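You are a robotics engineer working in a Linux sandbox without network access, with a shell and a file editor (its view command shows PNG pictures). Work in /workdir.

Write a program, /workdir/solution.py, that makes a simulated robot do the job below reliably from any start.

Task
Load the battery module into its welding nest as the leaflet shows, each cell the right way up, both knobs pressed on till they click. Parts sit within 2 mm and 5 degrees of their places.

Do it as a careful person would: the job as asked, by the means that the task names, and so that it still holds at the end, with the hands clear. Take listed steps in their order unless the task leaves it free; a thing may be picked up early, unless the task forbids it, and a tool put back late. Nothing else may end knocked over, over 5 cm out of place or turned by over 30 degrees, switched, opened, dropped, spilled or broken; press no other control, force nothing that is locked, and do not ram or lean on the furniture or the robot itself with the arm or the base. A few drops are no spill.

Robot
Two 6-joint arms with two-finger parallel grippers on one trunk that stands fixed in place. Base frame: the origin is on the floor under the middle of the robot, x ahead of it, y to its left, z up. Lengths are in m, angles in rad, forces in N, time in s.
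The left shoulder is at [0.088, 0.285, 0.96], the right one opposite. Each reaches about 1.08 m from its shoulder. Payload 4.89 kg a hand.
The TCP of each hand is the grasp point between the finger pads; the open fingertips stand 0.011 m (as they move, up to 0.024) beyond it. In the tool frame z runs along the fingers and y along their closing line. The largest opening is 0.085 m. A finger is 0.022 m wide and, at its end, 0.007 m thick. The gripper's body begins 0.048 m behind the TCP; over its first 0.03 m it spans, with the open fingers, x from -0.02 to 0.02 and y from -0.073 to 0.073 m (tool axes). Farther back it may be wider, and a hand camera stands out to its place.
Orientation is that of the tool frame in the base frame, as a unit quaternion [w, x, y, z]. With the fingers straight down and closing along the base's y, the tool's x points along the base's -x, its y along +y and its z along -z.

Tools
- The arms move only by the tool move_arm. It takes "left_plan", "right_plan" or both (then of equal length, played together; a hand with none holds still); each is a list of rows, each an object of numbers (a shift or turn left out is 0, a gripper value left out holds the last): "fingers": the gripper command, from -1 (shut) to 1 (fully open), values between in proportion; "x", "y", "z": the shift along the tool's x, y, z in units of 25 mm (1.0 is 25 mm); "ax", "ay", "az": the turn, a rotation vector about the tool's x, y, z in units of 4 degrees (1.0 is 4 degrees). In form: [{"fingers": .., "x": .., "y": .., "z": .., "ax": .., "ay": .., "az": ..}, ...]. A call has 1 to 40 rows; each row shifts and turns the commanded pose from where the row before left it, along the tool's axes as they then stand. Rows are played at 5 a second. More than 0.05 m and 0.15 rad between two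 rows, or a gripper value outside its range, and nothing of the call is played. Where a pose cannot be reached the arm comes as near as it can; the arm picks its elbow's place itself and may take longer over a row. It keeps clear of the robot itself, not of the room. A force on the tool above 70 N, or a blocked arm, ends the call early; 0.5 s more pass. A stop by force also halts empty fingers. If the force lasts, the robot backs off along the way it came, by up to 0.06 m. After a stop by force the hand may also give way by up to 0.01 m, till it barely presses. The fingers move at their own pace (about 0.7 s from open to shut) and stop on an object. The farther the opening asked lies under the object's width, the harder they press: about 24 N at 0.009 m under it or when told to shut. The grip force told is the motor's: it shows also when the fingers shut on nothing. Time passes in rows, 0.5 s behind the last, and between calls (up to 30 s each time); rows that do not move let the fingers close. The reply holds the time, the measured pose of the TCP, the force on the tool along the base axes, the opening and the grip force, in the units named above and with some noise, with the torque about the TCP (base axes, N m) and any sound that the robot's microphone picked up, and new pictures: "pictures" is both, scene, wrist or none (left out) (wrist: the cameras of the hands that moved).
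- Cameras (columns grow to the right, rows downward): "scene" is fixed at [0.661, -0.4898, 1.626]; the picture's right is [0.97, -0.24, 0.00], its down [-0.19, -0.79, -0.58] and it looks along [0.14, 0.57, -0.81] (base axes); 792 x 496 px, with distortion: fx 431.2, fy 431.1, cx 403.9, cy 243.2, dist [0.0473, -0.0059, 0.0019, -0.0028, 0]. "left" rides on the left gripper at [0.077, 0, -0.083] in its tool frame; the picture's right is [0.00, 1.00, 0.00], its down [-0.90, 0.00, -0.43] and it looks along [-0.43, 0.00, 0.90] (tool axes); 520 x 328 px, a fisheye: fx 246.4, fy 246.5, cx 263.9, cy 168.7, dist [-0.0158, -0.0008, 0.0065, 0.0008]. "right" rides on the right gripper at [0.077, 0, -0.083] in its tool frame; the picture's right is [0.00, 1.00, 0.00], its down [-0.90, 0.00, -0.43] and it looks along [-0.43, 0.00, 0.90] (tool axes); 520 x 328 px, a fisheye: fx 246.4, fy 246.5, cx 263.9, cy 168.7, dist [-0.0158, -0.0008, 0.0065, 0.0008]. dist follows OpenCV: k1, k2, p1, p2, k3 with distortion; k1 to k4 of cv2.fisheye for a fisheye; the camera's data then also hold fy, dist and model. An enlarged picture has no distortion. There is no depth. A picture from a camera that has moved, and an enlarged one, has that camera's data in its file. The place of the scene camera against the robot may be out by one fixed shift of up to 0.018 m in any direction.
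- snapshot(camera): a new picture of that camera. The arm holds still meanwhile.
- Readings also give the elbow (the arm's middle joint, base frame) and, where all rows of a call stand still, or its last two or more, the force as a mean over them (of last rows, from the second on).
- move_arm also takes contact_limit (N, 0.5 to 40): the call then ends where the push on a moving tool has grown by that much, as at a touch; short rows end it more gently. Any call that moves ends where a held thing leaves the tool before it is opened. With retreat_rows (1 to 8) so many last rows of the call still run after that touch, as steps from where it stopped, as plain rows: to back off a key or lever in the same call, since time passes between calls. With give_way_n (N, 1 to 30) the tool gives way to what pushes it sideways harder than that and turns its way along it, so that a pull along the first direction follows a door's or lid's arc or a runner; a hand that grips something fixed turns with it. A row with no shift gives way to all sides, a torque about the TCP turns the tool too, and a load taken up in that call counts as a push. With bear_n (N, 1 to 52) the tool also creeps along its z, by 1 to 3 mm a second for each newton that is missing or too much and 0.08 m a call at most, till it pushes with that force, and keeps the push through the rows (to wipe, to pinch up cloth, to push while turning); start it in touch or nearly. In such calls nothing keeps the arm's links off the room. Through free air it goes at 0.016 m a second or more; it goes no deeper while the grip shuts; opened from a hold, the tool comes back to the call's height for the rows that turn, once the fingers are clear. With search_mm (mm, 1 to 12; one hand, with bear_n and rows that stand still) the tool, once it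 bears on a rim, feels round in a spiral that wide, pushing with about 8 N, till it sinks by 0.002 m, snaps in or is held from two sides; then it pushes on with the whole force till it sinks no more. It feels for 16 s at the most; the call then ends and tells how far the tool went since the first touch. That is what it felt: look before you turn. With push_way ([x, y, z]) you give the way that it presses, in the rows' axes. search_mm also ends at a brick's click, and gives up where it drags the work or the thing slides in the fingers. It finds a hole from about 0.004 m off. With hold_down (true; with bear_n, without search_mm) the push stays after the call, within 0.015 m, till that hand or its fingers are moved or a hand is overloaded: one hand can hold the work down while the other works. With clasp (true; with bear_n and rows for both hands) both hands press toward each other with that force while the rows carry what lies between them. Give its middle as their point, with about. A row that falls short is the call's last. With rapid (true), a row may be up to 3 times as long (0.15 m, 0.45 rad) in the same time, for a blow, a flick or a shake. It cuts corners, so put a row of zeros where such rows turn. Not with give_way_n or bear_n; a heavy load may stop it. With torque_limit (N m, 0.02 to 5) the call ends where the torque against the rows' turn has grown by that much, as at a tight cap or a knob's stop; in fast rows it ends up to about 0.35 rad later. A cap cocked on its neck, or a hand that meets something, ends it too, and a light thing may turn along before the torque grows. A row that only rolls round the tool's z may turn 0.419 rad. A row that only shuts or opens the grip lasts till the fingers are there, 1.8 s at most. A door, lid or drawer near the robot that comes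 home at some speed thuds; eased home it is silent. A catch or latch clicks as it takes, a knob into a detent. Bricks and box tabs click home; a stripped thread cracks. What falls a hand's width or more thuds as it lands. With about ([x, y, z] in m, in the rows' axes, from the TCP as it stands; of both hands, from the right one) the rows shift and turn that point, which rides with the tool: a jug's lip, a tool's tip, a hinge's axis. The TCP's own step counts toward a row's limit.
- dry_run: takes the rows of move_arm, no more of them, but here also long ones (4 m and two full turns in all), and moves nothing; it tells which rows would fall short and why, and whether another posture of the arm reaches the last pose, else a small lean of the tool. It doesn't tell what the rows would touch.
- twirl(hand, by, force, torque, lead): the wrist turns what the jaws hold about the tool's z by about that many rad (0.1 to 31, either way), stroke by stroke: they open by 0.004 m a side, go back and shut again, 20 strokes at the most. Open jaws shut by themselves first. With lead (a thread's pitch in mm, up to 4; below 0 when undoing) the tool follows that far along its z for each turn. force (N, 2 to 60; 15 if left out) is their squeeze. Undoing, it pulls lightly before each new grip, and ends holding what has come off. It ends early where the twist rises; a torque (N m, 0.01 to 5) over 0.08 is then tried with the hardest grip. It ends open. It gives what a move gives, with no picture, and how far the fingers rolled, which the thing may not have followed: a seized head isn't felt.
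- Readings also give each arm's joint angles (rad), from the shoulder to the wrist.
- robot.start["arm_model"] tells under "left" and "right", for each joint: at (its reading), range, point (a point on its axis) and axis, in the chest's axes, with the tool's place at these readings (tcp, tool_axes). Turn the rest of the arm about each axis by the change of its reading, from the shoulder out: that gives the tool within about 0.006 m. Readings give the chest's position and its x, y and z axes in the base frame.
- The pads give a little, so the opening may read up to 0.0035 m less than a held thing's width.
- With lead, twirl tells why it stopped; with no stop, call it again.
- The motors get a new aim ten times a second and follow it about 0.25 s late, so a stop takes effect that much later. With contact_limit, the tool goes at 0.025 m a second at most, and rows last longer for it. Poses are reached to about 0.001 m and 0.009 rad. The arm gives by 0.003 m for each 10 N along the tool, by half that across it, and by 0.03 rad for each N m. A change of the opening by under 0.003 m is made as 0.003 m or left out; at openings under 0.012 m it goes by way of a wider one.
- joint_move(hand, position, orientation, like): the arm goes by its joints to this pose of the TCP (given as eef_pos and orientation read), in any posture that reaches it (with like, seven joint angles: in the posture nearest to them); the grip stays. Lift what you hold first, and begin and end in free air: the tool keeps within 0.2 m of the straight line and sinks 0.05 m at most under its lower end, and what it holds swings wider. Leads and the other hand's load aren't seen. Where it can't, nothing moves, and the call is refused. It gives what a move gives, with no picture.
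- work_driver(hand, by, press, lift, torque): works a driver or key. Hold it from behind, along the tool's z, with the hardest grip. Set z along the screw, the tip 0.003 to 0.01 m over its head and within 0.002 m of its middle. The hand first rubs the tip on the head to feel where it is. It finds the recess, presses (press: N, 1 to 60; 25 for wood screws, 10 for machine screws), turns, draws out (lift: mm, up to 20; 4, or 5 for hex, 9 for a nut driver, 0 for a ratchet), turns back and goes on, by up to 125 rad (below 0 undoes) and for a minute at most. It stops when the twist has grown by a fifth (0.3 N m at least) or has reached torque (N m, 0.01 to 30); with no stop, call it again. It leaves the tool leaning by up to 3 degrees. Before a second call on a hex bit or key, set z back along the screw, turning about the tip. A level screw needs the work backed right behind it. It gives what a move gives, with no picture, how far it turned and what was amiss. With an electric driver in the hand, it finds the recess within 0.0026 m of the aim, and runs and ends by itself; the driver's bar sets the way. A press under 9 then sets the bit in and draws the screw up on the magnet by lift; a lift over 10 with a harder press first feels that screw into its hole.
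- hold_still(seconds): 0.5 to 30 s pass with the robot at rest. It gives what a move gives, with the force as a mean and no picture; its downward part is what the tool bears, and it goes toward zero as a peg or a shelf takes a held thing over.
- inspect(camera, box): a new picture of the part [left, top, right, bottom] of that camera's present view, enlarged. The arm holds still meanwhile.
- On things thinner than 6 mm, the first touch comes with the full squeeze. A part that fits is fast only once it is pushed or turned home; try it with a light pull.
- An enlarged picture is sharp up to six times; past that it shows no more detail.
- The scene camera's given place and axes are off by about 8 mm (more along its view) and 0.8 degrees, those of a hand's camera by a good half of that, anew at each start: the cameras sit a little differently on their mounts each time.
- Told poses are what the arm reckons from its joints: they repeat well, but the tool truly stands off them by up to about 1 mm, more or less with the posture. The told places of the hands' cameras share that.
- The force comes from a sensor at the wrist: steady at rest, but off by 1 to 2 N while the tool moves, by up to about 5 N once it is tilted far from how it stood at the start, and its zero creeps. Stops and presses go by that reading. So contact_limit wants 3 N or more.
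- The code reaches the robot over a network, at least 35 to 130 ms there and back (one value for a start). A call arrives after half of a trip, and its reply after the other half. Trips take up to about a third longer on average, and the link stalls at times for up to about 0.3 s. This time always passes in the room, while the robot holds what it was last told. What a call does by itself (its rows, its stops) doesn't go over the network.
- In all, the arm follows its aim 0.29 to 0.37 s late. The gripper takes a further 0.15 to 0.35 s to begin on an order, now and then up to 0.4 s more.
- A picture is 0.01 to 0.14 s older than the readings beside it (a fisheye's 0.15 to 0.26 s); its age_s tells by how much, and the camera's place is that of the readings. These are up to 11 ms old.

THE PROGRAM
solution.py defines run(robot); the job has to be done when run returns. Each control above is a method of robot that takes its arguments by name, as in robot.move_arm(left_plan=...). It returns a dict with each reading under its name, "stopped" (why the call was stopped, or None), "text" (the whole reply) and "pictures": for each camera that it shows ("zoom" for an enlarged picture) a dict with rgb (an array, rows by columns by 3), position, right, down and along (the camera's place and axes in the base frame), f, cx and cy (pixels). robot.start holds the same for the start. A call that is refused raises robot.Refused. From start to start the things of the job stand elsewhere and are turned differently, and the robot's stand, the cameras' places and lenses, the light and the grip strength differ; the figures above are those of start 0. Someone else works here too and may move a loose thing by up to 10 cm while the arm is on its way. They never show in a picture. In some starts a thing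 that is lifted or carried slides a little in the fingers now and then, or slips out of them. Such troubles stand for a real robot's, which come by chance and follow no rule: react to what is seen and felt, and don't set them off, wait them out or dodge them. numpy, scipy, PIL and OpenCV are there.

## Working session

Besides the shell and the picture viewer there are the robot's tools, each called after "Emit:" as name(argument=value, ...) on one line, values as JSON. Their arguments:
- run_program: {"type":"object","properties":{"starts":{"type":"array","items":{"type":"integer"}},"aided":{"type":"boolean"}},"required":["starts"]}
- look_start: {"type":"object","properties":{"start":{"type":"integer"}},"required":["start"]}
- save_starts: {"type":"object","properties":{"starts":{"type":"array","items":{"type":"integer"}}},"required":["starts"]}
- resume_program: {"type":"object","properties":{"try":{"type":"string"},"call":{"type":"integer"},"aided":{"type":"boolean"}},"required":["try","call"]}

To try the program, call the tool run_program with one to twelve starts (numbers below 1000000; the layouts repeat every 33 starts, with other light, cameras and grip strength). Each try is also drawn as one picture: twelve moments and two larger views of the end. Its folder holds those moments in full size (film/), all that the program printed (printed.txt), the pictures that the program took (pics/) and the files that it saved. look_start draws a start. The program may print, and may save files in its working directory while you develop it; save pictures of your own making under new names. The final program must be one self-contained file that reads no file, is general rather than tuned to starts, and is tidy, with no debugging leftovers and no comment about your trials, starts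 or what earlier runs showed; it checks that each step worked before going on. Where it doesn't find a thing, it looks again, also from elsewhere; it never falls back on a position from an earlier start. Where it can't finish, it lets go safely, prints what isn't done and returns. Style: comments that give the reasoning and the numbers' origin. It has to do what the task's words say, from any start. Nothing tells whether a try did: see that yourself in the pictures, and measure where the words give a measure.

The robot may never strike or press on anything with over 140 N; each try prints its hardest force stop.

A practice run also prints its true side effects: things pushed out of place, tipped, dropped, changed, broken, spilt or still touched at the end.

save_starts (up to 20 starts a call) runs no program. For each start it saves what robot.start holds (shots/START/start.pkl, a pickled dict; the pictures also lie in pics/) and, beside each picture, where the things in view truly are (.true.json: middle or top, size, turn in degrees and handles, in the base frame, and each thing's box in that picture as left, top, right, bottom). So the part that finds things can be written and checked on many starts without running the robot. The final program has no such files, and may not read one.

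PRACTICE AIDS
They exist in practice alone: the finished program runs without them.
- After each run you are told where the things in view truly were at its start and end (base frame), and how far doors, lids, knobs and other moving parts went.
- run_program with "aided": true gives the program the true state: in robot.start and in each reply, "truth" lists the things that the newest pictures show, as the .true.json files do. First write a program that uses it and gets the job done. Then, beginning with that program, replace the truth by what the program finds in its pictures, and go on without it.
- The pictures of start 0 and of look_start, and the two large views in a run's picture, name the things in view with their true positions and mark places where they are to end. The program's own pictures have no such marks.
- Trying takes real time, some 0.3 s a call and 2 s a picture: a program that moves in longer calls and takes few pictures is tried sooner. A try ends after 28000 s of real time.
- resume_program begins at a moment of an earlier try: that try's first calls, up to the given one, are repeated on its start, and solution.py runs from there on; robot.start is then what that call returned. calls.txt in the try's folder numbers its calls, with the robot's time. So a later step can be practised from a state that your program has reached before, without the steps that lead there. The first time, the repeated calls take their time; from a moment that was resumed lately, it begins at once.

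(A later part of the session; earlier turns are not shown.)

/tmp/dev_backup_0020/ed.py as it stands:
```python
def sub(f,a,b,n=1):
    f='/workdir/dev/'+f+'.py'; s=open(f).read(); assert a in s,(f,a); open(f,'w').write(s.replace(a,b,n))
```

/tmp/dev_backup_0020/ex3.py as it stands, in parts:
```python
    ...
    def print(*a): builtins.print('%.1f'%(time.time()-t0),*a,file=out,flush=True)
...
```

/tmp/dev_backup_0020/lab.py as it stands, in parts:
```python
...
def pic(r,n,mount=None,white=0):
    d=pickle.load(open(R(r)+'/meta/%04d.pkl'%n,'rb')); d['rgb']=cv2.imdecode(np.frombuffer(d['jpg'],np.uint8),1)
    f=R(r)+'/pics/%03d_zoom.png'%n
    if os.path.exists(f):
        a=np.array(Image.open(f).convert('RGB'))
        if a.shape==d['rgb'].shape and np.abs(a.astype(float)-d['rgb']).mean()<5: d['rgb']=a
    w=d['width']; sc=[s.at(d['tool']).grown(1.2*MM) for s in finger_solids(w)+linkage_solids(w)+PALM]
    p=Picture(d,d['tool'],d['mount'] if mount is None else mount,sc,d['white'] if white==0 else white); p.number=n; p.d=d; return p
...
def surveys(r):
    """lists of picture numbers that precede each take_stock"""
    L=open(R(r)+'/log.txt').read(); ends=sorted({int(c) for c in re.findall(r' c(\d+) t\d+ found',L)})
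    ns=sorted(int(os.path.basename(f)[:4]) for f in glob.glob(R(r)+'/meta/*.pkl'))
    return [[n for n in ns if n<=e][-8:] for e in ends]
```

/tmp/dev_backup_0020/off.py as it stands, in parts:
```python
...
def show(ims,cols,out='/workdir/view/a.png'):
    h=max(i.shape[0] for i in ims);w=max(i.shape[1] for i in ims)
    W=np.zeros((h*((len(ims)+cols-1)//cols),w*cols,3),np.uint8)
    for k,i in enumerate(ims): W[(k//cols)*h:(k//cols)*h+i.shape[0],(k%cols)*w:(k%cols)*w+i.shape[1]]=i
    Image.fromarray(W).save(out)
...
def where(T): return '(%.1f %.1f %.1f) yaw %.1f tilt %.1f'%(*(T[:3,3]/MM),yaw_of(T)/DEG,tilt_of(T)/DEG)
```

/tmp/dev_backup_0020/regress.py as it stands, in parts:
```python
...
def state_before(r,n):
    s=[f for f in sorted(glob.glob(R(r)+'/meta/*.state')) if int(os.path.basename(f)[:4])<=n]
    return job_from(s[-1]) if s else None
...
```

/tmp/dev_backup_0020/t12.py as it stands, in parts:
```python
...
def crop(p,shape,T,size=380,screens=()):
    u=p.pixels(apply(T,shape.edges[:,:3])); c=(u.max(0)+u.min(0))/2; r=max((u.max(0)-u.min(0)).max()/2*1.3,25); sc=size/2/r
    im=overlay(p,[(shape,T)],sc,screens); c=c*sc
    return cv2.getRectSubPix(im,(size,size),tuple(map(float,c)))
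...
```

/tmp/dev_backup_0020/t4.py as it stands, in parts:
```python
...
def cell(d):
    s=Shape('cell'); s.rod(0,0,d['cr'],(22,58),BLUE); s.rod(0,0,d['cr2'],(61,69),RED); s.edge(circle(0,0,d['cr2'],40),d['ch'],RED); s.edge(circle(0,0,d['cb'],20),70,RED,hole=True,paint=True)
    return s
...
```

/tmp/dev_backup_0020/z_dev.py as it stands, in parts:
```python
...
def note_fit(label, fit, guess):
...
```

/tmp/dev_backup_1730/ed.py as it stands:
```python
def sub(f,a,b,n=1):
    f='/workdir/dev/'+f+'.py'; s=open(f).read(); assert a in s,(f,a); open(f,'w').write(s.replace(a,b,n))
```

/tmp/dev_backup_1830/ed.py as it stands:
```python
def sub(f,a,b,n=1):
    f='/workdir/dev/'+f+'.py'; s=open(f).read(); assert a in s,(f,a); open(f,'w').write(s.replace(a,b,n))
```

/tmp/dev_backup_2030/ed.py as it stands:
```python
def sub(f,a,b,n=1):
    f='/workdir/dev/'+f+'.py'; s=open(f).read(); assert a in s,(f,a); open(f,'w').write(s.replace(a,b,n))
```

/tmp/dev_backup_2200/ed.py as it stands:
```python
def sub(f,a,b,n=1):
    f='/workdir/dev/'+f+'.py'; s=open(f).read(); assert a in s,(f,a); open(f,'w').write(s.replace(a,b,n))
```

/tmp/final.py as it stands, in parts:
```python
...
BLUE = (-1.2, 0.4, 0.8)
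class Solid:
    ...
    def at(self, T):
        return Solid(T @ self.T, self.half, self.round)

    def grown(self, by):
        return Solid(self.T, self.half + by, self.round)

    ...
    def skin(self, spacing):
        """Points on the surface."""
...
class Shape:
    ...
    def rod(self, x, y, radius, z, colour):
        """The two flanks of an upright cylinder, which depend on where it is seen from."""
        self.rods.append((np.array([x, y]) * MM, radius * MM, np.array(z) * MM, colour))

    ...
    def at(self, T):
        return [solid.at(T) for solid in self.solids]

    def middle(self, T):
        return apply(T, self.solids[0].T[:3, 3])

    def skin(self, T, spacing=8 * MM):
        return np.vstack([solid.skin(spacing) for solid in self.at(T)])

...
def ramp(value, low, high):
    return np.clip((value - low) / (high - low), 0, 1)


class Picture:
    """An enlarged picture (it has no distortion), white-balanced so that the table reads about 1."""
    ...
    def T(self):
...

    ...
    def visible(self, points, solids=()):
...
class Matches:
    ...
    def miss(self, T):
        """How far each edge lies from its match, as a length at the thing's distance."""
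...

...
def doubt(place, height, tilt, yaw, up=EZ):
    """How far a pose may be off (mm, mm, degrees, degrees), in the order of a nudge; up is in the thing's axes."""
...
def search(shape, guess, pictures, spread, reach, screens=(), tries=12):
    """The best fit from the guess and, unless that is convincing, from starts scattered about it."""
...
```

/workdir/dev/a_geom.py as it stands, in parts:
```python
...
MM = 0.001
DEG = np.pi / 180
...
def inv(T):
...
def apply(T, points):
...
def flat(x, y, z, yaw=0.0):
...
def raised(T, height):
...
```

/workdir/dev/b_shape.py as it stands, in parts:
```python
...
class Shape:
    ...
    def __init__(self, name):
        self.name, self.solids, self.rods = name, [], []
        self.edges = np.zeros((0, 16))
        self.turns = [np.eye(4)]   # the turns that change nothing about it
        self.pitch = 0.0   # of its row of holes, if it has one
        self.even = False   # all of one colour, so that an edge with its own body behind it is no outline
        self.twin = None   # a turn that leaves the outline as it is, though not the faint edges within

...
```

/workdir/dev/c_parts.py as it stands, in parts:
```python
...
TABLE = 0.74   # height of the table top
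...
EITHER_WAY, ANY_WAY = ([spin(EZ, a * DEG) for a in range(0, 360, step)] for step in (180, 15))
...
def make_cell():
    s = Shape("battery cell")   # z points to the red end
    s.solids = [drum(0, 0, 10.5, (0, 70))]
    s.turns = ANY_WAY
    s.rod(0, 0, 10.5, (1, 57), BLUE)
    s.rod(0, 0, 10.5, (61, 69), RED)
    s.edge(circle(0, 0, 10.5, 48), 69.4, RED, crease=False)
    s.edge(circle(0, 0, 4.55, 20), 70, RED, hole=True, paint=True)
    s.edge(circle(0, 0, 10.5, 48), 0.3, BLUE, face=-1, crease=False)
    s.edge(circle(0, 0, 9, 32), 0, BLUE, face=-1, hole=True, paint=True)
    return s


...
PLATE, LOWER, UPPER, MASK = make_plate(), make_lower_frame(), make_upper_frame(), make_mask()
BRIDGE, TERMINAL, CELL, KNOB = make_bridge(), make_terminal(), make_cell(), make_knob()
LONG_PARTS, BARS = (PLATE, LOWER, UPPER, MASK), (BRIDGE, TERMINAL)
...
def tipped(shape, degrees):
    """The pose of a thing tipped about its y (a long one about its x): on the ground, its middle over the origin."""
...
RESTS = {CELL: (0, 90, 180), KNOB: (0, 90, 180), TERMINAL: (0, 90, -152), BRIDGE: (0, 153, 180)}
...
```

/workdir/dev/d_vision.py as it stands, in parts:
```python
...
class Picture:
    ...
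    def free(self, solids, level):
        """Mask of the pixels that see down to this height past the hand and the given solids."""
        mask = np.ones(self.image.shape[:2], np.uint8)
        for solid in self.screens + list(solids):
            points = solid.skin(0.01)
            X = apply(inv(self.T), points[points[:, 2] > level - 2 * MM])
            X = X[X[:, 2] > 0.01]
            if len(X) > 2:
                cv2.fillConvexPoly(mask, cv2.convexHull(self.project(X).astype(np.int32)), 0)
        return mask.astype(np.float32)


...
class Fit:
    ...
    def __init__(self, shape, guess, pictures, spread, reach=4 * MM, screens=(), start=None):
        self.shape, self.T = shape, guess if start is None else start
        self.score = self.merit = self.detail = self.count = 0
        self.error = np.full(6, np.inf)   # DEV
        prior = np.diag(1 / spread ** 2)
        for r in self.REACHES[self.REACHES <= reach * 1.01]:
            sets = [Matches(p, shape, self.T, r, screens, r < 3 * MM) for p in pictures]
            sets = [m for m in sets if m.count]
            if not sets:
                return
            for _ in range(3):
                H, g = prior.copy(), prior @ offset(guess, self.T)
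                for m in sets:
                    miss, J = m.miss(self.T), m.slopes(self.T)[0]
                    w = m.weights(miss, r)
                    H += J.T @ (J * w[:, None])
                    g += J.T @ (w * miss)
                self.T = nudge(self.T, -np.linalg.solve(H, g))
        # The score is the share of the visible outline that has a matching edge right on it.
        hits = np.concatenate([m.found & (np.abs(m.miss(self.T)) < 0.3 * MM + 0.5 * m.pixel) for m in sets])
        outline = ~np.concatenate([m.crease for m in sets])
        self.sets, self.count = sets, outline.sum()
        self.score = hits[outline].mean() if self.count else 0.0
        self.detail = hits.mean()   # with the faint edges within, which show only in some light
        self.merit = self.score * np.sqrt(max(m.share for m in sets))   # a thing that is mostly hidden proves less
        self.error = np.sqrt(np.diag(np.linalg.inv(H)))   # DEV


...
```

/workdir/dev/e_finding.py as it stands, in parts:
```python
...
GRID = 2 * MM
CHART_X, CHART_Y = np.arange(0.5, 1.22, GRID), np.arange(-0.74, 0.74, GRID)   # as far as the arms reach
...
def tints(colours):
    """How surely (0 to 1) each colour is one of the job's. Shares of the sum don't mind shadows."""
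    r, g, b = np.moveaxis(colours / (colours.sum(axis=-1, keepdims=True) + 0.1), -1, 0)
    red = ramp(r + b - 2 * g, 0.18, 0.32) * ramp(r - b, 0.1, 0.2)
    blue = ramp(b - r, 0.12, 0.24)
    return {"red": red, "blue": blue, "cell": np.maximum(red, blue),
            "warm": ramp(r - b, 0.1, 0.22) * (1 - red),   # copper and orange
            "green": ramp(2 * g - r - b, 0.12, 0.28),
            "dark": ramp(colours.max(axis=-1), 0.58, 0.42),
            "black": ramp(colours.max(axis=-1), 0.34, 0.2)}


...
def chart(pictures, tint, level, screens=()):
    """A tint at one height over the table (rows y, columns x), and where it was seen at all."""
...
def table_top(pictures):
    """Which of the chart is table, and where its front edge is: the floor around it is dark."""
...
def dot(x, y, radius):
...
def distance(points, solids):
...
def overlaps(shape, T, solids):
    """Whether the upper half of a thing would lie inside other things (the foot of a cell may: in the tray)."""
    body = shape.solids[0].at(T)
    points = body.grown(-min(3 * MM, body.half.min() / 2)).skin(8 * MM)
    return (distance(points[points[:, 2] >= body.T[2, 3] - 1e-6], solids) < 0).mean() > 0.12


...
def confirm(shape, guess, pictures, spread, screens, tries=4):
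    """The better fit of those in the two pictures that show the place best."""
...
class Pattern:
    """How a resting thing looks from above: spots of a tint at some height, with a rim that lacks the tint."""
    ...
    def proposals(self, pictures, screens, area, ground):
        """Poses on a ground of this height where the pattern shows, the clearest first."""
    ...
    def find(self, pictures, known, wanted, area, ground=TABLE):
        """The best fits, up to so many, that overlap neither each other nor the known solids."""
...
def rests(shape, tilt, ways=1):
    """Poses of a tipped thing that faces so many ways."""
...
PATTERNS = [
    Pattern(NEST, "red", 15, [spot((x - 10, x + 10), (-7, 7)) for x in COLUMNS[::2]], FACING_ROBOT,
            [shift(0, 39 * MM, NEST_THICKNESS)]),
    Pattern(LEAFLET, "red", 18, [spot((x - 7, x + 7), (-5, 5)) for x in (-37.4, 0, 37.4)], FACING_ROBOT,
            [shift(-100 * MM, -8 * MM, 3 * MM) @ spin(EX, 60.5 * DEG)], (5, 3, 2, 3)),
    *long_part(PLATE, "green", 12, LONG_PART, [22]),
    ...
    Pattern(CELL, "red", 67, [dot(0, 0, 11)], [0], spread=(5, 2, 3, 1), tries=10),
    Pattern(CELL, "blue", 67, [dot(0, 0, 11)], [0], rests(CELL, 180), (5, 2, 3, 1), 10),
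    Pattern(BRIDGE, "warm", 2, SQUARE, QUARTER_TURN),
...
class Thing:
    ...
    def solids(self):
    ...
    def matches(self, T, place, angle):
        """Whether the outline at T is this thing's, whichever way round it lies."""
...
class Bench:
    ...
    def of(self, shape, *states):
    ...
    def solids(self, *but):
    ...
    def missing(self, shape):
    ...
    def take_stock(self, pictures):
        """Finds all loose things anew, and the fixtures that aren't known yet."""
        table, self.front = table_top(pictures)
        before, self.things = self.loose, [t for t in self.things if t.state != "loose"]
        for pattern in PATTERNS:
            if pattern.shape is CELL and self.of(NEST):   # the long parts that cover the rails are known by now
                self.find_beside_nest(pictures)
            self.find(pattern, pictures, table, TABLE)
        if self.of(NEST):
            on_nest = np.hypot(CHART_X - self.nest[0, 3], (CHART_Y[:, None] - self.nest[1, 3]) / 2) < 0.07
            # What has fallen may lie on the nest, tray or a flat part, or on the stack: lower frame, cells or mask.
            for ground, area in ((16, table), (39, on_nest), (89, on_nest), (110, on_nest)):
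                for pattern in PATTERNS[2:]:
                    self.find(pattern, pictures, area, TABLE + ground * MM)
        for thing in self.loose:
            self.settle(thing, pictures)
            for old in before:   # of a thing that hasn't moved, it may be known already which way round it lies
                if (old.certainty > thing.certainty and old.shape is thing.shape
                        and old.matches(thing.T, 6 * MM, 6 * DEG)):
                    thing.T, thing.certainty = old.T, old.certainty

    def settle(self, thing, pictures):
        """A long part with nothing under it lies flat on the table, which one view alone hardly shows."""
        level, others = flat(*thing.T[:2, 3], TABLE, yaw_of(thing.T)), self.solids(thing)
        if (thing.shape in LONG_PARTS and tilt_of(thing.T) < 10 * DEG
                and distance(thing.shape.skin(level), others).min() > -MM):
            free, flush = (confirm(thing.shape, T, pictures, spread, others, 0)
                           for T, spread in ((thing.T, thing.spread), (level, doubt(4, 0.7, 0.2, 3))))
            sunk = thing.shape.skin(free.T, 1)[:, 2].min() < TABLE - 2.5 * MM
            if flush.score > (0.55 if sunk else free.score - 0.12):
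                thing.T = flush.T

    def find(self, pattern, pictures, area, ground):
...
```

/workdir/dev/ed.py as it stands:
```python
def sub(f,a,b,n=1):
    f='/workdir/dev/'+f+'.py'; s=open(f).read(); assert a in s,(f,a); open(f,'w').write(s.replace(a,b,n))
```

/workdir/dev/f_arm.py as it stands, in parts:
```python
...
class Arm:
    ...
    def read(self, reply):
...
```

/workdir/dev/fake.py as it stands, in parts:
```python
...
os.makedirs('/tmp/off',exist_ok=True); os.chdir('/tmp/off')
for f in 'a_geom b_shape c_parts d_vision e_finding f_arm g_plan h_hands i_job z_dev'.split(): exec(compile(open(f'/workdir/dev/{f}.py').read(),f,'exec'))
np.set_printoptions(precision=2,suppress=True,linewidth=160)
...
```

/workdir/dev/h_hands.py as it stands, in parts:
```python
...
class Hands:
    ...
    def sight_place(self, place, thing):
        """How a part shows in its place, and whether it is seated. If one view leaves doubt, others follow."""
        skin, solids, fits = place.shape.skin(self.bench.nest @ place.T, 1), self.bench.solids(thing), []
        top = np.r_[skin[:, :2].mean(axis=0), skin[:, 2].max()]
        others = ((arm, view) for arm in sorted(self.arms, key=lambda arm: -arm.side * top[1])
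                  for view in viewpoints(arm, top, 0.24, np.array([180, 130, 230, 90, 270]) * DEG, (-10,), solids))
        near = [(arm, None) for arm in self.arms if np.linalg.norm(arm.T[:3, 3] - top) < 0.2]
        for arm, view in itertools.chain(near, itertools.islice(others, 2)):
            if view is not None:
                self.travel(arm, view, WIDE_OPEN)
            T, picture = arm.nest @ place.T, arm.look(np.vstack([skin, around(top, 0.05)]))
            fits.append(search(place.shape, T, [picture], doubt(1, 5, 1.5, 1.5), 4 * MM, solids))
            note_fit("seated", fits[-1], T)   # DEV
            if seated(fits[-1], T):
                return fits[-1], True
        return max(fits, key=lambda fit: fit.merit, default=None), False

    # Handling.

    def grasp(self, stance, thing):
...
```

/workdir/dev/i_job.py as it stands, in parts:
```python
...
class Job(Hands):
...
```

```bash
cd /workdir; cp -r dev /tmp/dev_backup_0200; cat > dev/restock.py <<'E'
# offline: the first survey after each mishap, from the state before it.  args: [forget] RUNPREFIX..
import sys
ARGS=sys.argv[1:]; sys.argv=['x']
exec(open('/workdir/dev/regress.py').read())
LOG=[]
note=lambda *a:LOG.append(a)
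def cases(prefixes,most=3):
    for pre in prefixes:
        for f in sorted(glob.glob('/workdir/runs/%s*/log.txt'%pre)):
            r=f.split('/')[3]; L=open(f,errors='ignore').read(); S=surveys(r); last=None; k=0
            for c in re.findall(r' c(\d+) t\d+ MISHAP (.*)',L):
                s=next((s for s in S if s[0]>int(c[0])),None)
                if s and s!=last and (k<most or 'slipped' in c[1]): last=s; k+=1; yield r,int(c[0]),c[1],s
if __name__=='__main__' and ARGS:
  for r,c,why,s in cases([a for a in ARGS if a!='forget']):
    j=state_before(r,c)
    if not j: continue
    b=j.bench; old=b.loose; t=time.time(); LOG.clear()
    if 'forget' in ARGS: b.things=[x for x in b.things if x.state!='loose']
    b.take_stock([pic(r,k) for k in s])
    new=[x for x in b.loose if not any(o.shape is x.shape and np.linalg.norm(o.shape.middle(o.T)-x.shape.middle(x.T))<6*MM for o in old)]
    sc={(a[1],a[2]):a[3][6:10] for a in LOG if a[0]=='found'}
    print(r,c,why[4:22],'| missing',{p.shape.name for p in PATTERNS if b.missing(p.shape)} or '-','| new',['%s %s %s'%(x.shape.name[:8],where(x.T),sc.get((x.shape.name,where(x.T)),'')) for x in new],'%.0fs'%(time.time()-t),flush=True)
E
cat > /tmp/e1.py <<'E'
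exec(open('/workdir/dev/ed.py').read())
sub('b_shape','''        self.twin = None ''','''        self.blur = 0.0   # by how many pixels its edges may seem out of place in a view from afar
        self.twin = None ''')
sub('c_parts','''    s.turns = ANY_WAY
    s.rod(0, 0, 10.5, (1, 57), BLUE)''','''    s.turns = ANY_WAY
    s.blur = 1.6   # the glossy wrap pales toward its outline, and its rim at the bare end is only 1.5 mm wide
    s.rod(0, 0, 10.5, (1, 57), BLUE)''')
sub('d_vision','''        hits = np.concatenate([m.found & (np.abs(m.miss(self.T)) < 0.3 * MM + 0.5 * m.pixel) for m in sets])''',
'''        slack = lambda pixel: np.maximum(0.3 * MM + 0.5 * pixel, shape.blur * pixel)
        hits = np.concatenate([m.found & (np.abs(m.miss(self.T)) < slack(m.pixel)) for m in sets])''')
sub('e_finding','''    """Whether the upper half of a thing would lie inside other things (the foot of a cell may: in the tray)."""
    body = shape.solids[0].at(T)
    points = body.grown(-min(3 * MM, body.half.min() / 2)).skin(8 * MM)
    return (distance(points[points[:, 2] >= body.T[2, 3] - 1e-6], solids) < 0).mean() > 0.12
''','''    """Whether a thing would lie inside others. Its lower half may lie in a box, as pockets aren't modelled."""
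    body = shape.solids[0].at(T)
    points = body.grown(-min(3 * MM, body.half.min() / 2)).skin(8 * MM)
    upper, rounds = points[points[:, 2] >= body.T[2, 3] - 1e-6], [solid for solid in solids if solid.round]
    return max((distance(upper, solids) < 0).mean(), (distance(points, rounds) < 0).mean()) > 0.12
''')
E
python3 /tmp/e1.py; export OPENBLAS_NUM_THREADS=1; (timeout 550 python3 dev/restock.py forget 037_start112 037_start115 > /tmp/rsA.txt 2>&1 &); timeout 550 python3 dev/restock.py forget 037_start118 037_start117; cat /tmp/rsA.txt
```

```text
037_start118 124 battery cell slipp | missing - | new ['battery  (744.3 9.4 749.4) yaw 63.6 tilt 87.6 0.68', 'knob (825.2 -184.1 740.0) yaw 0.0 tilt 0.0 0.89', 'knob (711.8 -153.0 740.0) yaw -0.0 tilt 0.0 0.67'] 14s
037_start118 149 battery cell slipp | missing - | new ['battery  (721.2 -23.3 751.2) yaw -123.9 tilt 90.6 0.98'] 10s
037_start118 228 battery cell slipp | missing {'battery cell'} | new ['battery  (763.8 103.9 749.6) yaw -10.5 tilt 89.7 0.75'] 64s
037_start118 449 battery cell slipp | missing {'battery cell'} | new ['battery  (720.3 101.1 749.6) yaw 87.4 tilt 91.5 0.56'] 70s
037_start117 214 battery cell slipp | missing - | new [] 6s
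037_start117 301 battery cell slipp | missing - | new ['battery  (931.4 154.3 749.8) yaw 148.5 tilt 90.2 0.69'] 14s
037_start117 415 bridge bus bar sli | missing - | new [] 3s
037_start117 457 bridge bus bar sli | missing - | new ['bridge b (836.3 84.0 840.9) yaw -178.5 tilt 179.8 0.55'] 18s
037_start112 142 battery cell slipp | missing - | new ['battery  (719.6 171.0 750.5) yaw 30.5 tilt 89.8 0.96'] 9s
037_start112 190 battery cell slipp | missing {'battery cell'} | new [] 80s
037_start112 268 battery cell is no | missing {'battery cell'} | new [] 66s
037_start115 131 battery cell slipp | missing - | new [] 7s
037_start115 177 battery cell slipp | missing - | new [] 7s
037_start115 199 battery cell slipp | missing - | new ['battery  (972.9 227.6 748.8) yaw 122.9 tilt 86.1 0.97'] 9s
```

```bash
cd /workdir; export OPENBLAS_NUM_THREADS=1; cat > /tmp/d3.py <<'E'
import sys; sys.argv=['x']
exec(open('/workdir/dev/restock.py').read())
ims=[]
for r,c,xy in (('037_start112',190,(0.717,0.029)),('037_start118',228,(0.716,0.041))):
    s=next(s for s in surveys(r) if s[0]>c); ps=[pic(r,k) for k in s]; j=state_before(r,c); b=j.bench
    me=min(b.loose,key=lambda t:np.hypot(*(t.T[:2,3]-xy)))
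    known=[s for t in b.things if t is not me and (t.state!='loose' or t.shape in (CELL,*LONG_PARTS)) for s in t.solids]
    for tint,level in (('blue',67),('blue',50),('blue',35),('cell',20)):
        sh,seen=chart(ps,tint,TABLE+level*MM,known)
        i,k=int((xy[1]-CHART_Y[0])/GRID),int((xy[0]-CHART_X[0])/GRID)
        im=cv2.resize(np.uint8(sh[i-30:i+30,k-30:k+30]*255),(240,240),interpolation=cv2.INTER_NEAREST); ims.append(np.dstack([im]*3))
        P=Pattern(CELL,tint,level,[dot(0,0,11)],[0])
        print(r,tint,level,[tuple(np.round(T[:2,3]*1000)) for T in itertools.islice(P.proposals(ps,known,table_top(ps)[0],TABLE),4)])
    for p in ps:
        T=flat(*xy,TABLE)@tipped(CELL,180)
        if p.visible(apply(T,CELL.edges[:,:3])).mean()>0.5:
            ims.append(crop(p,CELL,T,240,draw=False)); q=Picture.__new__(Picture); q.__dict__.update(p.__dict__); q.image=np.dstack([tints(p.image)['blue']]*3); ims.append(crop(q,CELL,T,240,draw=False))
show(ims,6)
E
python3 /tmp/d3.py | sed 's/np.float64//g'
```

```text
037_start112 blue 67 [((974.0), (316.0)), ((932.0), (108.0)), ((838.0), (18.0)), ((838.0), (44.0))]
037_start112 blue 50 [((938.0), (108.0)), ((982.0), (312.0)), ((868.0), (174.0)), ((842.0), (16.0))]
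037_start112 blue 35 [((990.0), (308.0)), ((936.0), (108.0)), ((990.0), (286.0)), ((824.0), (274.0))]
037_start112 cell 20 [((796.0), (64.0)), ((796.0), (-42.0)), ((796.0), (10.0)), ((996.0), (300.0))]
037_start118 blue 67 [((762.0), (116.0)), ((838.0), (0.0)), ((906.0), (258.0)), ((798.0), (106.0))]
037_start118 blue 50 [((800.0), (104.0)), ((764.0), (112.0)), ((910.0), (262.0)), ((840.0), (-4.0))]
037_start118 blue 35 [((800.0), (100.0)), ((768.0), (108.0)), ((714.0), (40.0)), ((812.0), (98.0))]
037_start118 cell 20 [((772.0), (102.0)), ((806.0), (96.0)), ((716.0), (42.0)), ((820.0), (92.0))]
```

View /workdir/view/a.png

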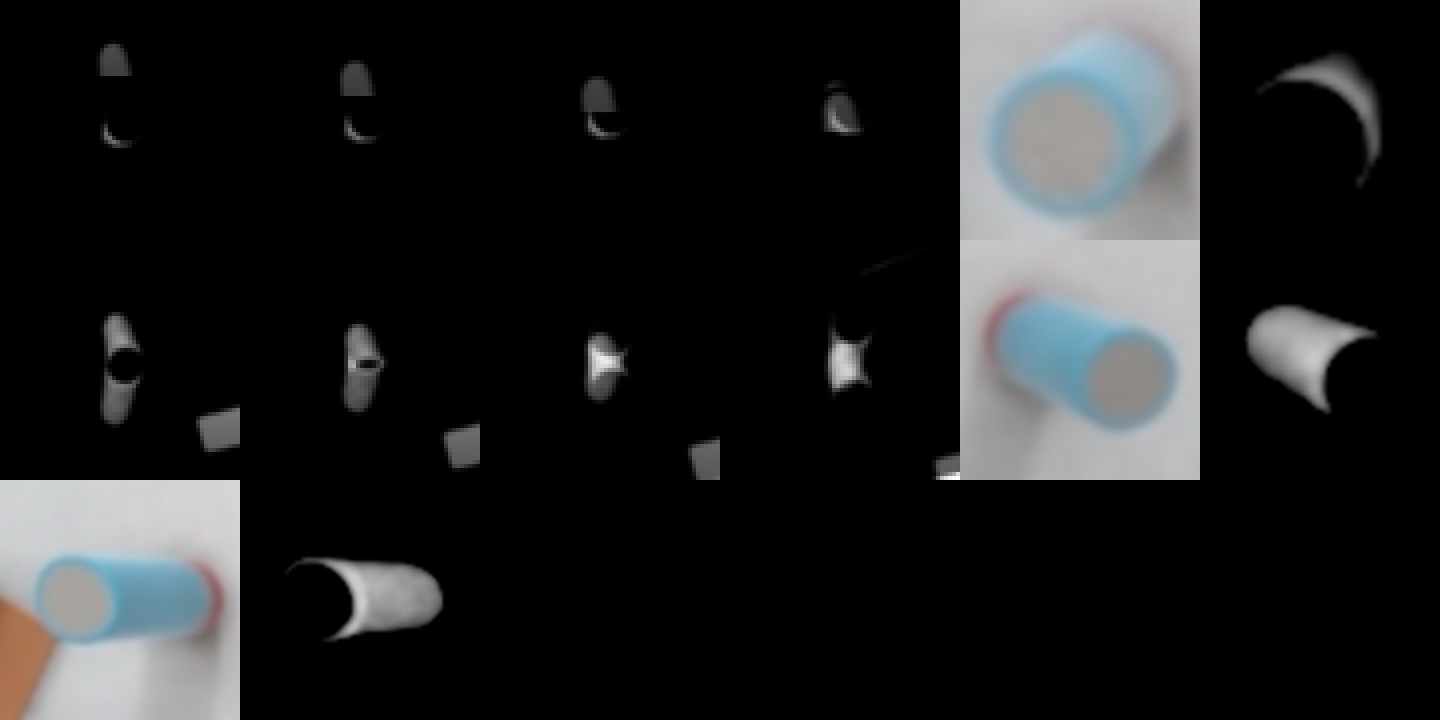

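```bash
cd /workdir; cat > /tmp/e2.py <<'E'
exec(open('/workdir/dev/ed.py').read())
sub('d_vision','''            points = solid.skin(0.01)
            X = apply(inv(self.T), points[points[:, 2] > level - 2 * MM])
''','''            points = solid.skin(0.01)
            above = points[:, 2] > level - 2 * MM
            # A cell that reaches this height is masked as a whole, lest its foot be taken for another cell.
            X = apply(inv(self.T), points[above | (solid.round and above.any())])
''')
sub('e_finding','''    blue = ramp(b - r, 0.12, 0.24)
''','''    blue = ramp(np.minimum(g, b) - r, 0.03, 0.09)   # the cells' wrap, also where it glares; the floor has less green
''')
sub('e_finding','''    Pattern(CELL, "blue", 67, [dot(0, 0, 11)], [0], rests(CELL, 180), (5, 2, 3, 1), 10),''',
'''    Pattern(CELL, "blue", 35, [dot(0, 0, 11)], [0], rests(CELL, 180), (7, 2, 3, 1), 16),   # its top is bare metal''')
sub('e_finding','''            self.find(pattern, pictures, table, TABLE)
''','''            self.find(pattern, pictures, table, TABLE)
            for old in before:
                if old.shape is pattern.shape and old.shape in RESTS:
                    self.recall(old, pictures)
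''')
sub('e_finding','''                for pattern in PATTERNS[2:]:
                    self.find(pattern, pictures, area, TABLE + ground * MM)
''','''                for pattern in PATTERNS[2:]:
                    # From afar, copper doesn't show against the orange frame: that takes a close look (Job.recover).
                    if not (pattern.shape in BARS and area is on_nest and self.of(UPPER, "placed")):
                        self.find(pattern, pictures, area, TABLE + ground * MM)
''')
sub('e_finding','''    def settle(self, thing, pictures):''','''    def recall(self, thing, pictures):
        """A small thing that its colour didn't give away may still show where it was last seen."""
        shape, known = thing.shape, self.solids()
        if self.missing(shape) and not overlaps(shape, thing.T, known):
            fit = confirm(shape, thing.T, pictures, thing.spread, known, 0)
            if fit.score > 0.6 and fit.merit > 0.5 and thing.matches(fit.T, 4 * MM, 9 * DEG):
                self.things.append(thing)
                note("found", shape.name, where(thing.T), "score %.2f merit %.2f recalled" % (fit.score, fit.merit))   # DEV

    def settle(self, thing, pictures):''')
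sub('h_hands','''                return fits[-1], True
''','''                return fits[-1], True
            if place.shape in BARS:   # it may lie askew on the bay's walls
                fits.append(search(place.shape, raised(T, 2 * MM), [picture], doubt(6, 3, 6, 10), 5.5 * MM, solids, 40))
                note_fit("askew", fits[-1], T)   # DEV
''')
E
python3 /tmp/e2.py; export OPENBLAS_NUM_THREADS=1; (timeout 550 python3 dev/restock.py forget 037_start112 037_start115 > /tmp/rsA.txt 2>&1 &); timeout 550 python3 dev/restock.py forget 037_start118 037_start117; cat /tmp/rsA.txt
```

```text
037_start118 124 battery cell slipp | missing - | new ['battery  (744.0 8.5 748.9) yaw 63.5 tilt 89.3 0.71', 'knob (825.2 -184.1 740.0) yaw 0.0 tilt 0.0 0.89', 'knob (711.8 -153.0 740.0) yaw -0.0 tilt 0.0 0.67'] 14s
037_start118 149 battery cell slipp | missing - | new ['battery  (721.2 -23.3 751.2) yaw -123.9 tilt 90.6 0.98'] 10s
037_start118 228 battery cell slipp | missing - | new ['battery  (764.2 105.5 749.2) yaw -16.3 tilt 88.8 0.78'] 18s
037_start118 449 battery cell slipp | missing {'battery cell'} | new ['battery  (718.6 65.5 826.3) yaw -180.0 tilt 178.4 0.70'] 67s
037_start117 214 battery cell slipp | missing - | new [] 6s
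037_start117 301 battery cell slipp | missing - | new ['battery  (931.4 154.3 749.8) yaw 148.5 tilt 90.2 0.69'] 14s
037_start117 415 bridge bus bar sli | missing - | new [] 3s
037_start117 457 bridge bus bar sli | missing {'bridge bus bar'} | new [] 10s
037_start112 142 battery cell slipp | missing - | new ['battery  (719.6 171.0 750.5) yaw 30.5 tilt 89.8 0.96'] 9s
037_start112 190 battery cell slipp | missing {'battery cell'} | new [] 79s
037_start112 268 battery cell is no | missing - | new ['battery  (716.2 28.6 809.9) yaw 180.0 tilt 178.9 0.76'] 15s
037_start115 131 battery cell slipp | missing - | new [] 7s
037_start115 177 battery cell slipp | missing - | new [] 8s
037_start115 199 battery cell slipp | missing - | new ['battery  (972.9 227.6 748.8) yaw 122.9 tilt 86.1 0.97'] 10s
```

```bash
cd /workdir; export OPENBLAS_NUM_THREADS=1; (python3 dev/restock.py 037_start112 037_start118 027 028 > /tmp/rsA.txt 2>&1 &); timeout 570 python3 dev/restock.py 036 022 035 021 > /tmp/rsB.txt 2>&1; cut -c1-260 /tmp/rsA.txt /tmp/rsB.txt | sed 's/_start/_/; s/ tilt/ t/g; s/ yaw/ y/g'
```

```text
037_112 142 battery cell slipp | missing - | new ['battery  (719.6 171.0 750.5) y 30.5 t 89.8 0.96'] 14s
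037_112 190 battery cell slipp | missing {'battery cell'} | new [] 83s
037_112 268 battery cell is no | missing - | new ['battery  (716.2 28.6 809.9) y 180.0 t 178.9 0.76'] 16s
037_118 124 battery cell slipp | missing - | new ['battery  (744.0 8.5 748.9) y 63.5 t 89.3 0.71', 'knob (825.2 -184.1 740.0) y 0.0 t 0.0 0.89', 'knob (711.8 -153.0 740.0) y -0.0 t 0.0 0.67'] 15s
037_118 149 battery cell slipp | missing - | new ['battery  (721.2 -23.3 751.2) y -123.9 t 90.6 0.98'] 11s
037_118 228 battery cell slipp | missing - | new ['battery  (764.2 105.5 749.2) y -16.3 t 88.8 0.78'] 19s
037_118 449 battery cell slipp | missing {'battery cell'} | new ['battery  (718.6 65.5 826.3) y -180.0 t 178.4 0.70'] 67s
027_76 71 fingers missed the | missing - | new ['terminal (756.4 -27.7 739.9) y -8.8 t 0.0 0.79'] 10s
027_79 252 battery cell slipp | missing - | new [] 6s
027_79 299 battery cell slipp | missing - | new ['battery  (948.4 96.4 751.6) y -107.7 t 88.8 0.89'] 8s
027_79 323 fingers missed the | missing - | new ['battery  (916.3 19.3 749.4) y -99.9 t 87.8 0.78'] 8s
027_80 74 insulating plate h | missing - | new ['insulati (694.2 -510.7 739.9) y -45.3 t 0.0 '] 8s
027_80 385 bridge bus bar sli | missing - | new [] 3s
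027_81 101 lower cell frame s | missing - | new ['lower ce (966.2 -271.1 745.8) y -5.4 t 12.5 0.75'] 12s
027_81 213 battery cell slipp | missing - | new ['battery  (843.0 -65.1 748.2) y -175.4 t 91.9 0.97'] 34s
027_81 397 upper cell frame s | missing - | new [] 5s
027_84 61 insulating plate s | missing - | new [] 7s
027_84 305 battery cell slipp | missing - | new ['battery  (1023.3 325.6 750.5) y -103.9 t 88.2 0.98'] 7s
027_87 385 fingers missed the | missing - | new ['knob (659.7 -114.9 740.0) y 0.0 t 0.0 0.67'] 1s
027_89 47 bridge bus bar sli | missing - | new ['bridge b (713.6 -80.8 740.0) y 88.9 t 0.0 0.91'] 15s
027_89 98 lower cell frame h | missing - | new ['lower ce (633.6 -90.6 739.9) y -89.9 t 0.0 '] 9s
028_72 92 battery cell slipp | missing - | new ['battery  (783.3 -17.6 750.2) y 163.5 t 89.4 0.92'] 8s
028_85 212 battery cell slipp | missing - | new [] 6s
028_90 185 battery cell slipp | missing - | new ['battery  (826.6 193.5 766.2) y -33.1 t 88.8 1.00'] 15s
028_91 60 insulating plate s | missing - | new ['insulati (794.2 -245.5 751.2) y -104.5 t 2.1 0.98'] 10s
028_92 362 fingers missed the | missing - | new ['bridge b (615.6 -402.7 739.9) y 0.6 t 0.0 0.96'] 3s
028_93 136 battery cell slipp | missing - | new [] 6s
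028_93 335 upper cell frame s | missing - | new [] 6s
028_93 380 terminal bus bar s | missing - | new ['terminal (718.8 -49.5 740.0) y -94.6 t 0.0 0.80'] 4s
028_93 417 bridge bus bar sli | missing - | new [] 3s
028_93 471 welding mask slipp | missing - | new ['welding  (743.9 149.2 756.0) y -100.5 t 55.3 0.84'] 5s
028_98 201 battery cell slipp | missing - | new [] 5s
036_100 80 lower cell frame i | missing - | new ['lower ce (617.0 -38.8 740.0) y -89.8 t 0.0 '] 23s
036_100 155 ower cell frame wa | missing - | new ['lower ce (616.4 -39.3 740.0) y -90.0 t 0.0 ', 'knob (858.6 -162.4 740.0) y 0.0 t 0.0 0.82'] 15s
036_100 231 ower cell frame wa | missing - | new ['lower ce (617.4 -39.2 740.0) y -90.3 t 0.0 ', 'knob (859.0 -163.0 740.0) y -0.0 t 0.0 0.72'] 77s
036_101 149 battery cell slipp | missing - | new [] 6s
036_101 279 battery cell slipp | missing - | new [] 6s
036_101 345 upper cell frame s | missing - | new ['upper ce (811.9 -315.4 748.6) y -73.4 t 0.5 0.86'] 6s
036_101 397 terminal bus bar s | missing - | new ['terminal (747.4 -42.2 740.0) y -97.2 t 0.0 0.60'] 6s
036_102 373 bridge bus bar doe | missing - | new ['bridge b (713.7 -91.3 739.9) y 90.4 t 0.0 0.98'] 3s
036_102 403 fingers missed the | missing - | new ['bridge b (624.3 -96.3 739.9) y 90.3 t 0.0 0.89'] 3s
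036_103 70 insulating plate s | missing - | new ['insulati (835.5 -90.7 758.8) y -90.1 t 4.6 0.86'] 14s
036_103 243 battery cell slipp | missing - | new [] 6s
036_103 366 terminal bus bar s | missing - | new [] 5s
036_107 90 fingers missed the | missing - | new ['lower ce (1039.0 -426.7 739.9) y -76.2 t 0.0 '] 11s
036_109 252 battery cell slipp | missing - | new [] 6s
036_109 422 terminal bus bar s | missing - | new ['terminal (735.3 -142.5 740.0) y -3.7 t 0.0 0.93'] 5s
036_99 391 fingers met someth | missing - | new ['welding  (708.5 367.8 740.0) y -75.0 t 0.0 '] 2s
022_66 131 lower cell frame h | missing - | new ['lower ce (735.8 -340.8 740.0) y 179.6 t 0.0 '] 10s
022_68 84 lower cell frame h | missing - | new ['lower ce (636.6 298.3 739.9) y -90.0 t 0.0 '] 10s
022_70 49 insulating plate s | missing - | new ['insulati (775.5 -320.5 749.8) y -92.9 t 0.3 0.96'] 11s
022_70 152 battery cell slipp | missing - | new [] 7s
022_70 371 terminal bus bar s | missing - | new ['terminal (751.2 -24.8 740.0) y 64.4 t 0.0 0.61'] 6s
022_73 48 insulating plate s | missing - | new [] 10s
035_90 227 lower cell frame d | missing - | new ['upper ce (712.4 359.0 740.0) y 44.6 t 0.0 ', 'lower ce (730.9 -221.7 795.4) y -179.9 t 178.9 0.88'] 60s
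035_90 257 lower cell frame i | missing {'lower cell frame'} | new ['knob (689.4 -125.0 739.9) y 0.0 t 0.1 0.86', 'knob (717.5 -54.6 740.0) y -0.0 t 0.0 0.80'] 153s
035_90 473 battery cell slipp | missing - | new ['knob (682.9 314.4 740.0) y 0.0 t 0.0 0.82'] 24s
021_39 300 battery cell slipp | missing - | new ['battery  (1026.3 267.9 750.4) y 79.7 t 89.7 0.79'] 10s
021_52 301 battery cell doesn | missing - | new ['battery  (821.6 -91.7 756.0) y 0.0 t 0.0 0.93'] 11s
021_57 48 bridge bus bar sli | missing - | new [] 21s
021_57 214 battery cell slipp | missing - | new [] 9s
```

```bash
cd /workdir; export OPENBLAS_NUM_THREADS=1; cat > /tmp/d4.py <<'E'
import sys; sys.argv=['x']
exec(open('/workdir/dev/restock.py').read())
for r,c,xy in (('037_start112',190,(0.717,0.029)),('037_start118',228,(0.716,0.041))):
    j=state_before(r,c); b=j.bench; me=min(b.loose,key=lambda t:np.hypot(*(t.T[:2,3]-xy))); known=b.solids(me)
    for s in [s for s in surveys(r) if s[0]>c][:5]:
        ps=[pic(r,k) for k in s]
        f=confirm(CELL,me.T,ps,me.spread,known,0); print(r,s[0],'%.2f %.2f'%(f.score,f.merit),where(f.T),me.matches(f.T,4*MM,9*DEG),f.sets[0].picture.number,f.count)
E
python3 /tmp/d4.py
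```

```text
037_start112 193 0.53 0.53 (717.5 28.7 810.0) yaw -120.3 tilt 179.9 True 208 96
037_start112 215 0.73 0.73 (716.8 27.8 810.0) yaw -120.3 tilt 179.9 True 221 110
037_start112 233 0.68 0.68 (716.2 28.3 810.0) yaw -120.3 tilt 179.9 True 248 110
037_start112 251 0.54 0.54 (717.7 28.4 810.0) yaw -120.3 tilt 179.9 True 266 96
037_start112 271 0.69 0.69 (715.9 28.8 810.0) yaw -120.3 tilt 179.9 True 277 110
037_start118 230 0.58 0.58 (715.2 41.6 809.9) yaw -60.4 tilt 179.9 True 245 108
037_start118 252 0.52 0.52 (714.0 42.4 809.9) yaw -60.4 tilt 179.9 True 267 94
037_start118 270 0.71 0.71 (716.6 41.9 809.9) yaw -60.4 tilt 179.9 True 276 112
037_start118 288 0.58 0.58 (716.1 41.7 809.9) yaw -60.4 tilt 179.9 True 303 108
037_start118 317 0.27 0.27 (714.3 43.4 809.9) yaw -60.4 tilt 179.9 True 332 92
```

```bash
cd /workdir; wc -l dev/[a-i]_*.py; ls runs | tail -30
```

```text
   170 dev/a_geom.py
   169 dev/b_shape.py
   272 dev/c_parts.py
   221 dev/d_vision.py
   416 dev/e_finding.py
   120 dev/f_arm.py
   301 dev/g_plan.py
   257 dev/h_hands.py
   463 dev/i_job.py
  2389 total
031_start97
032_start90
032_start97
033_start93
034_start97
035_start90
036_start100
036_start101
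036_start102
036_start103
036_start104
036_start105
036_start106
036_start107
036_start108
036_start109
036_start110
036_start99
037_start111
037_start112
037_start113
037_start114
037_start115
037_start116
037_start117
037_start118
037_start119
037_start120
037_start121
037_start122
```

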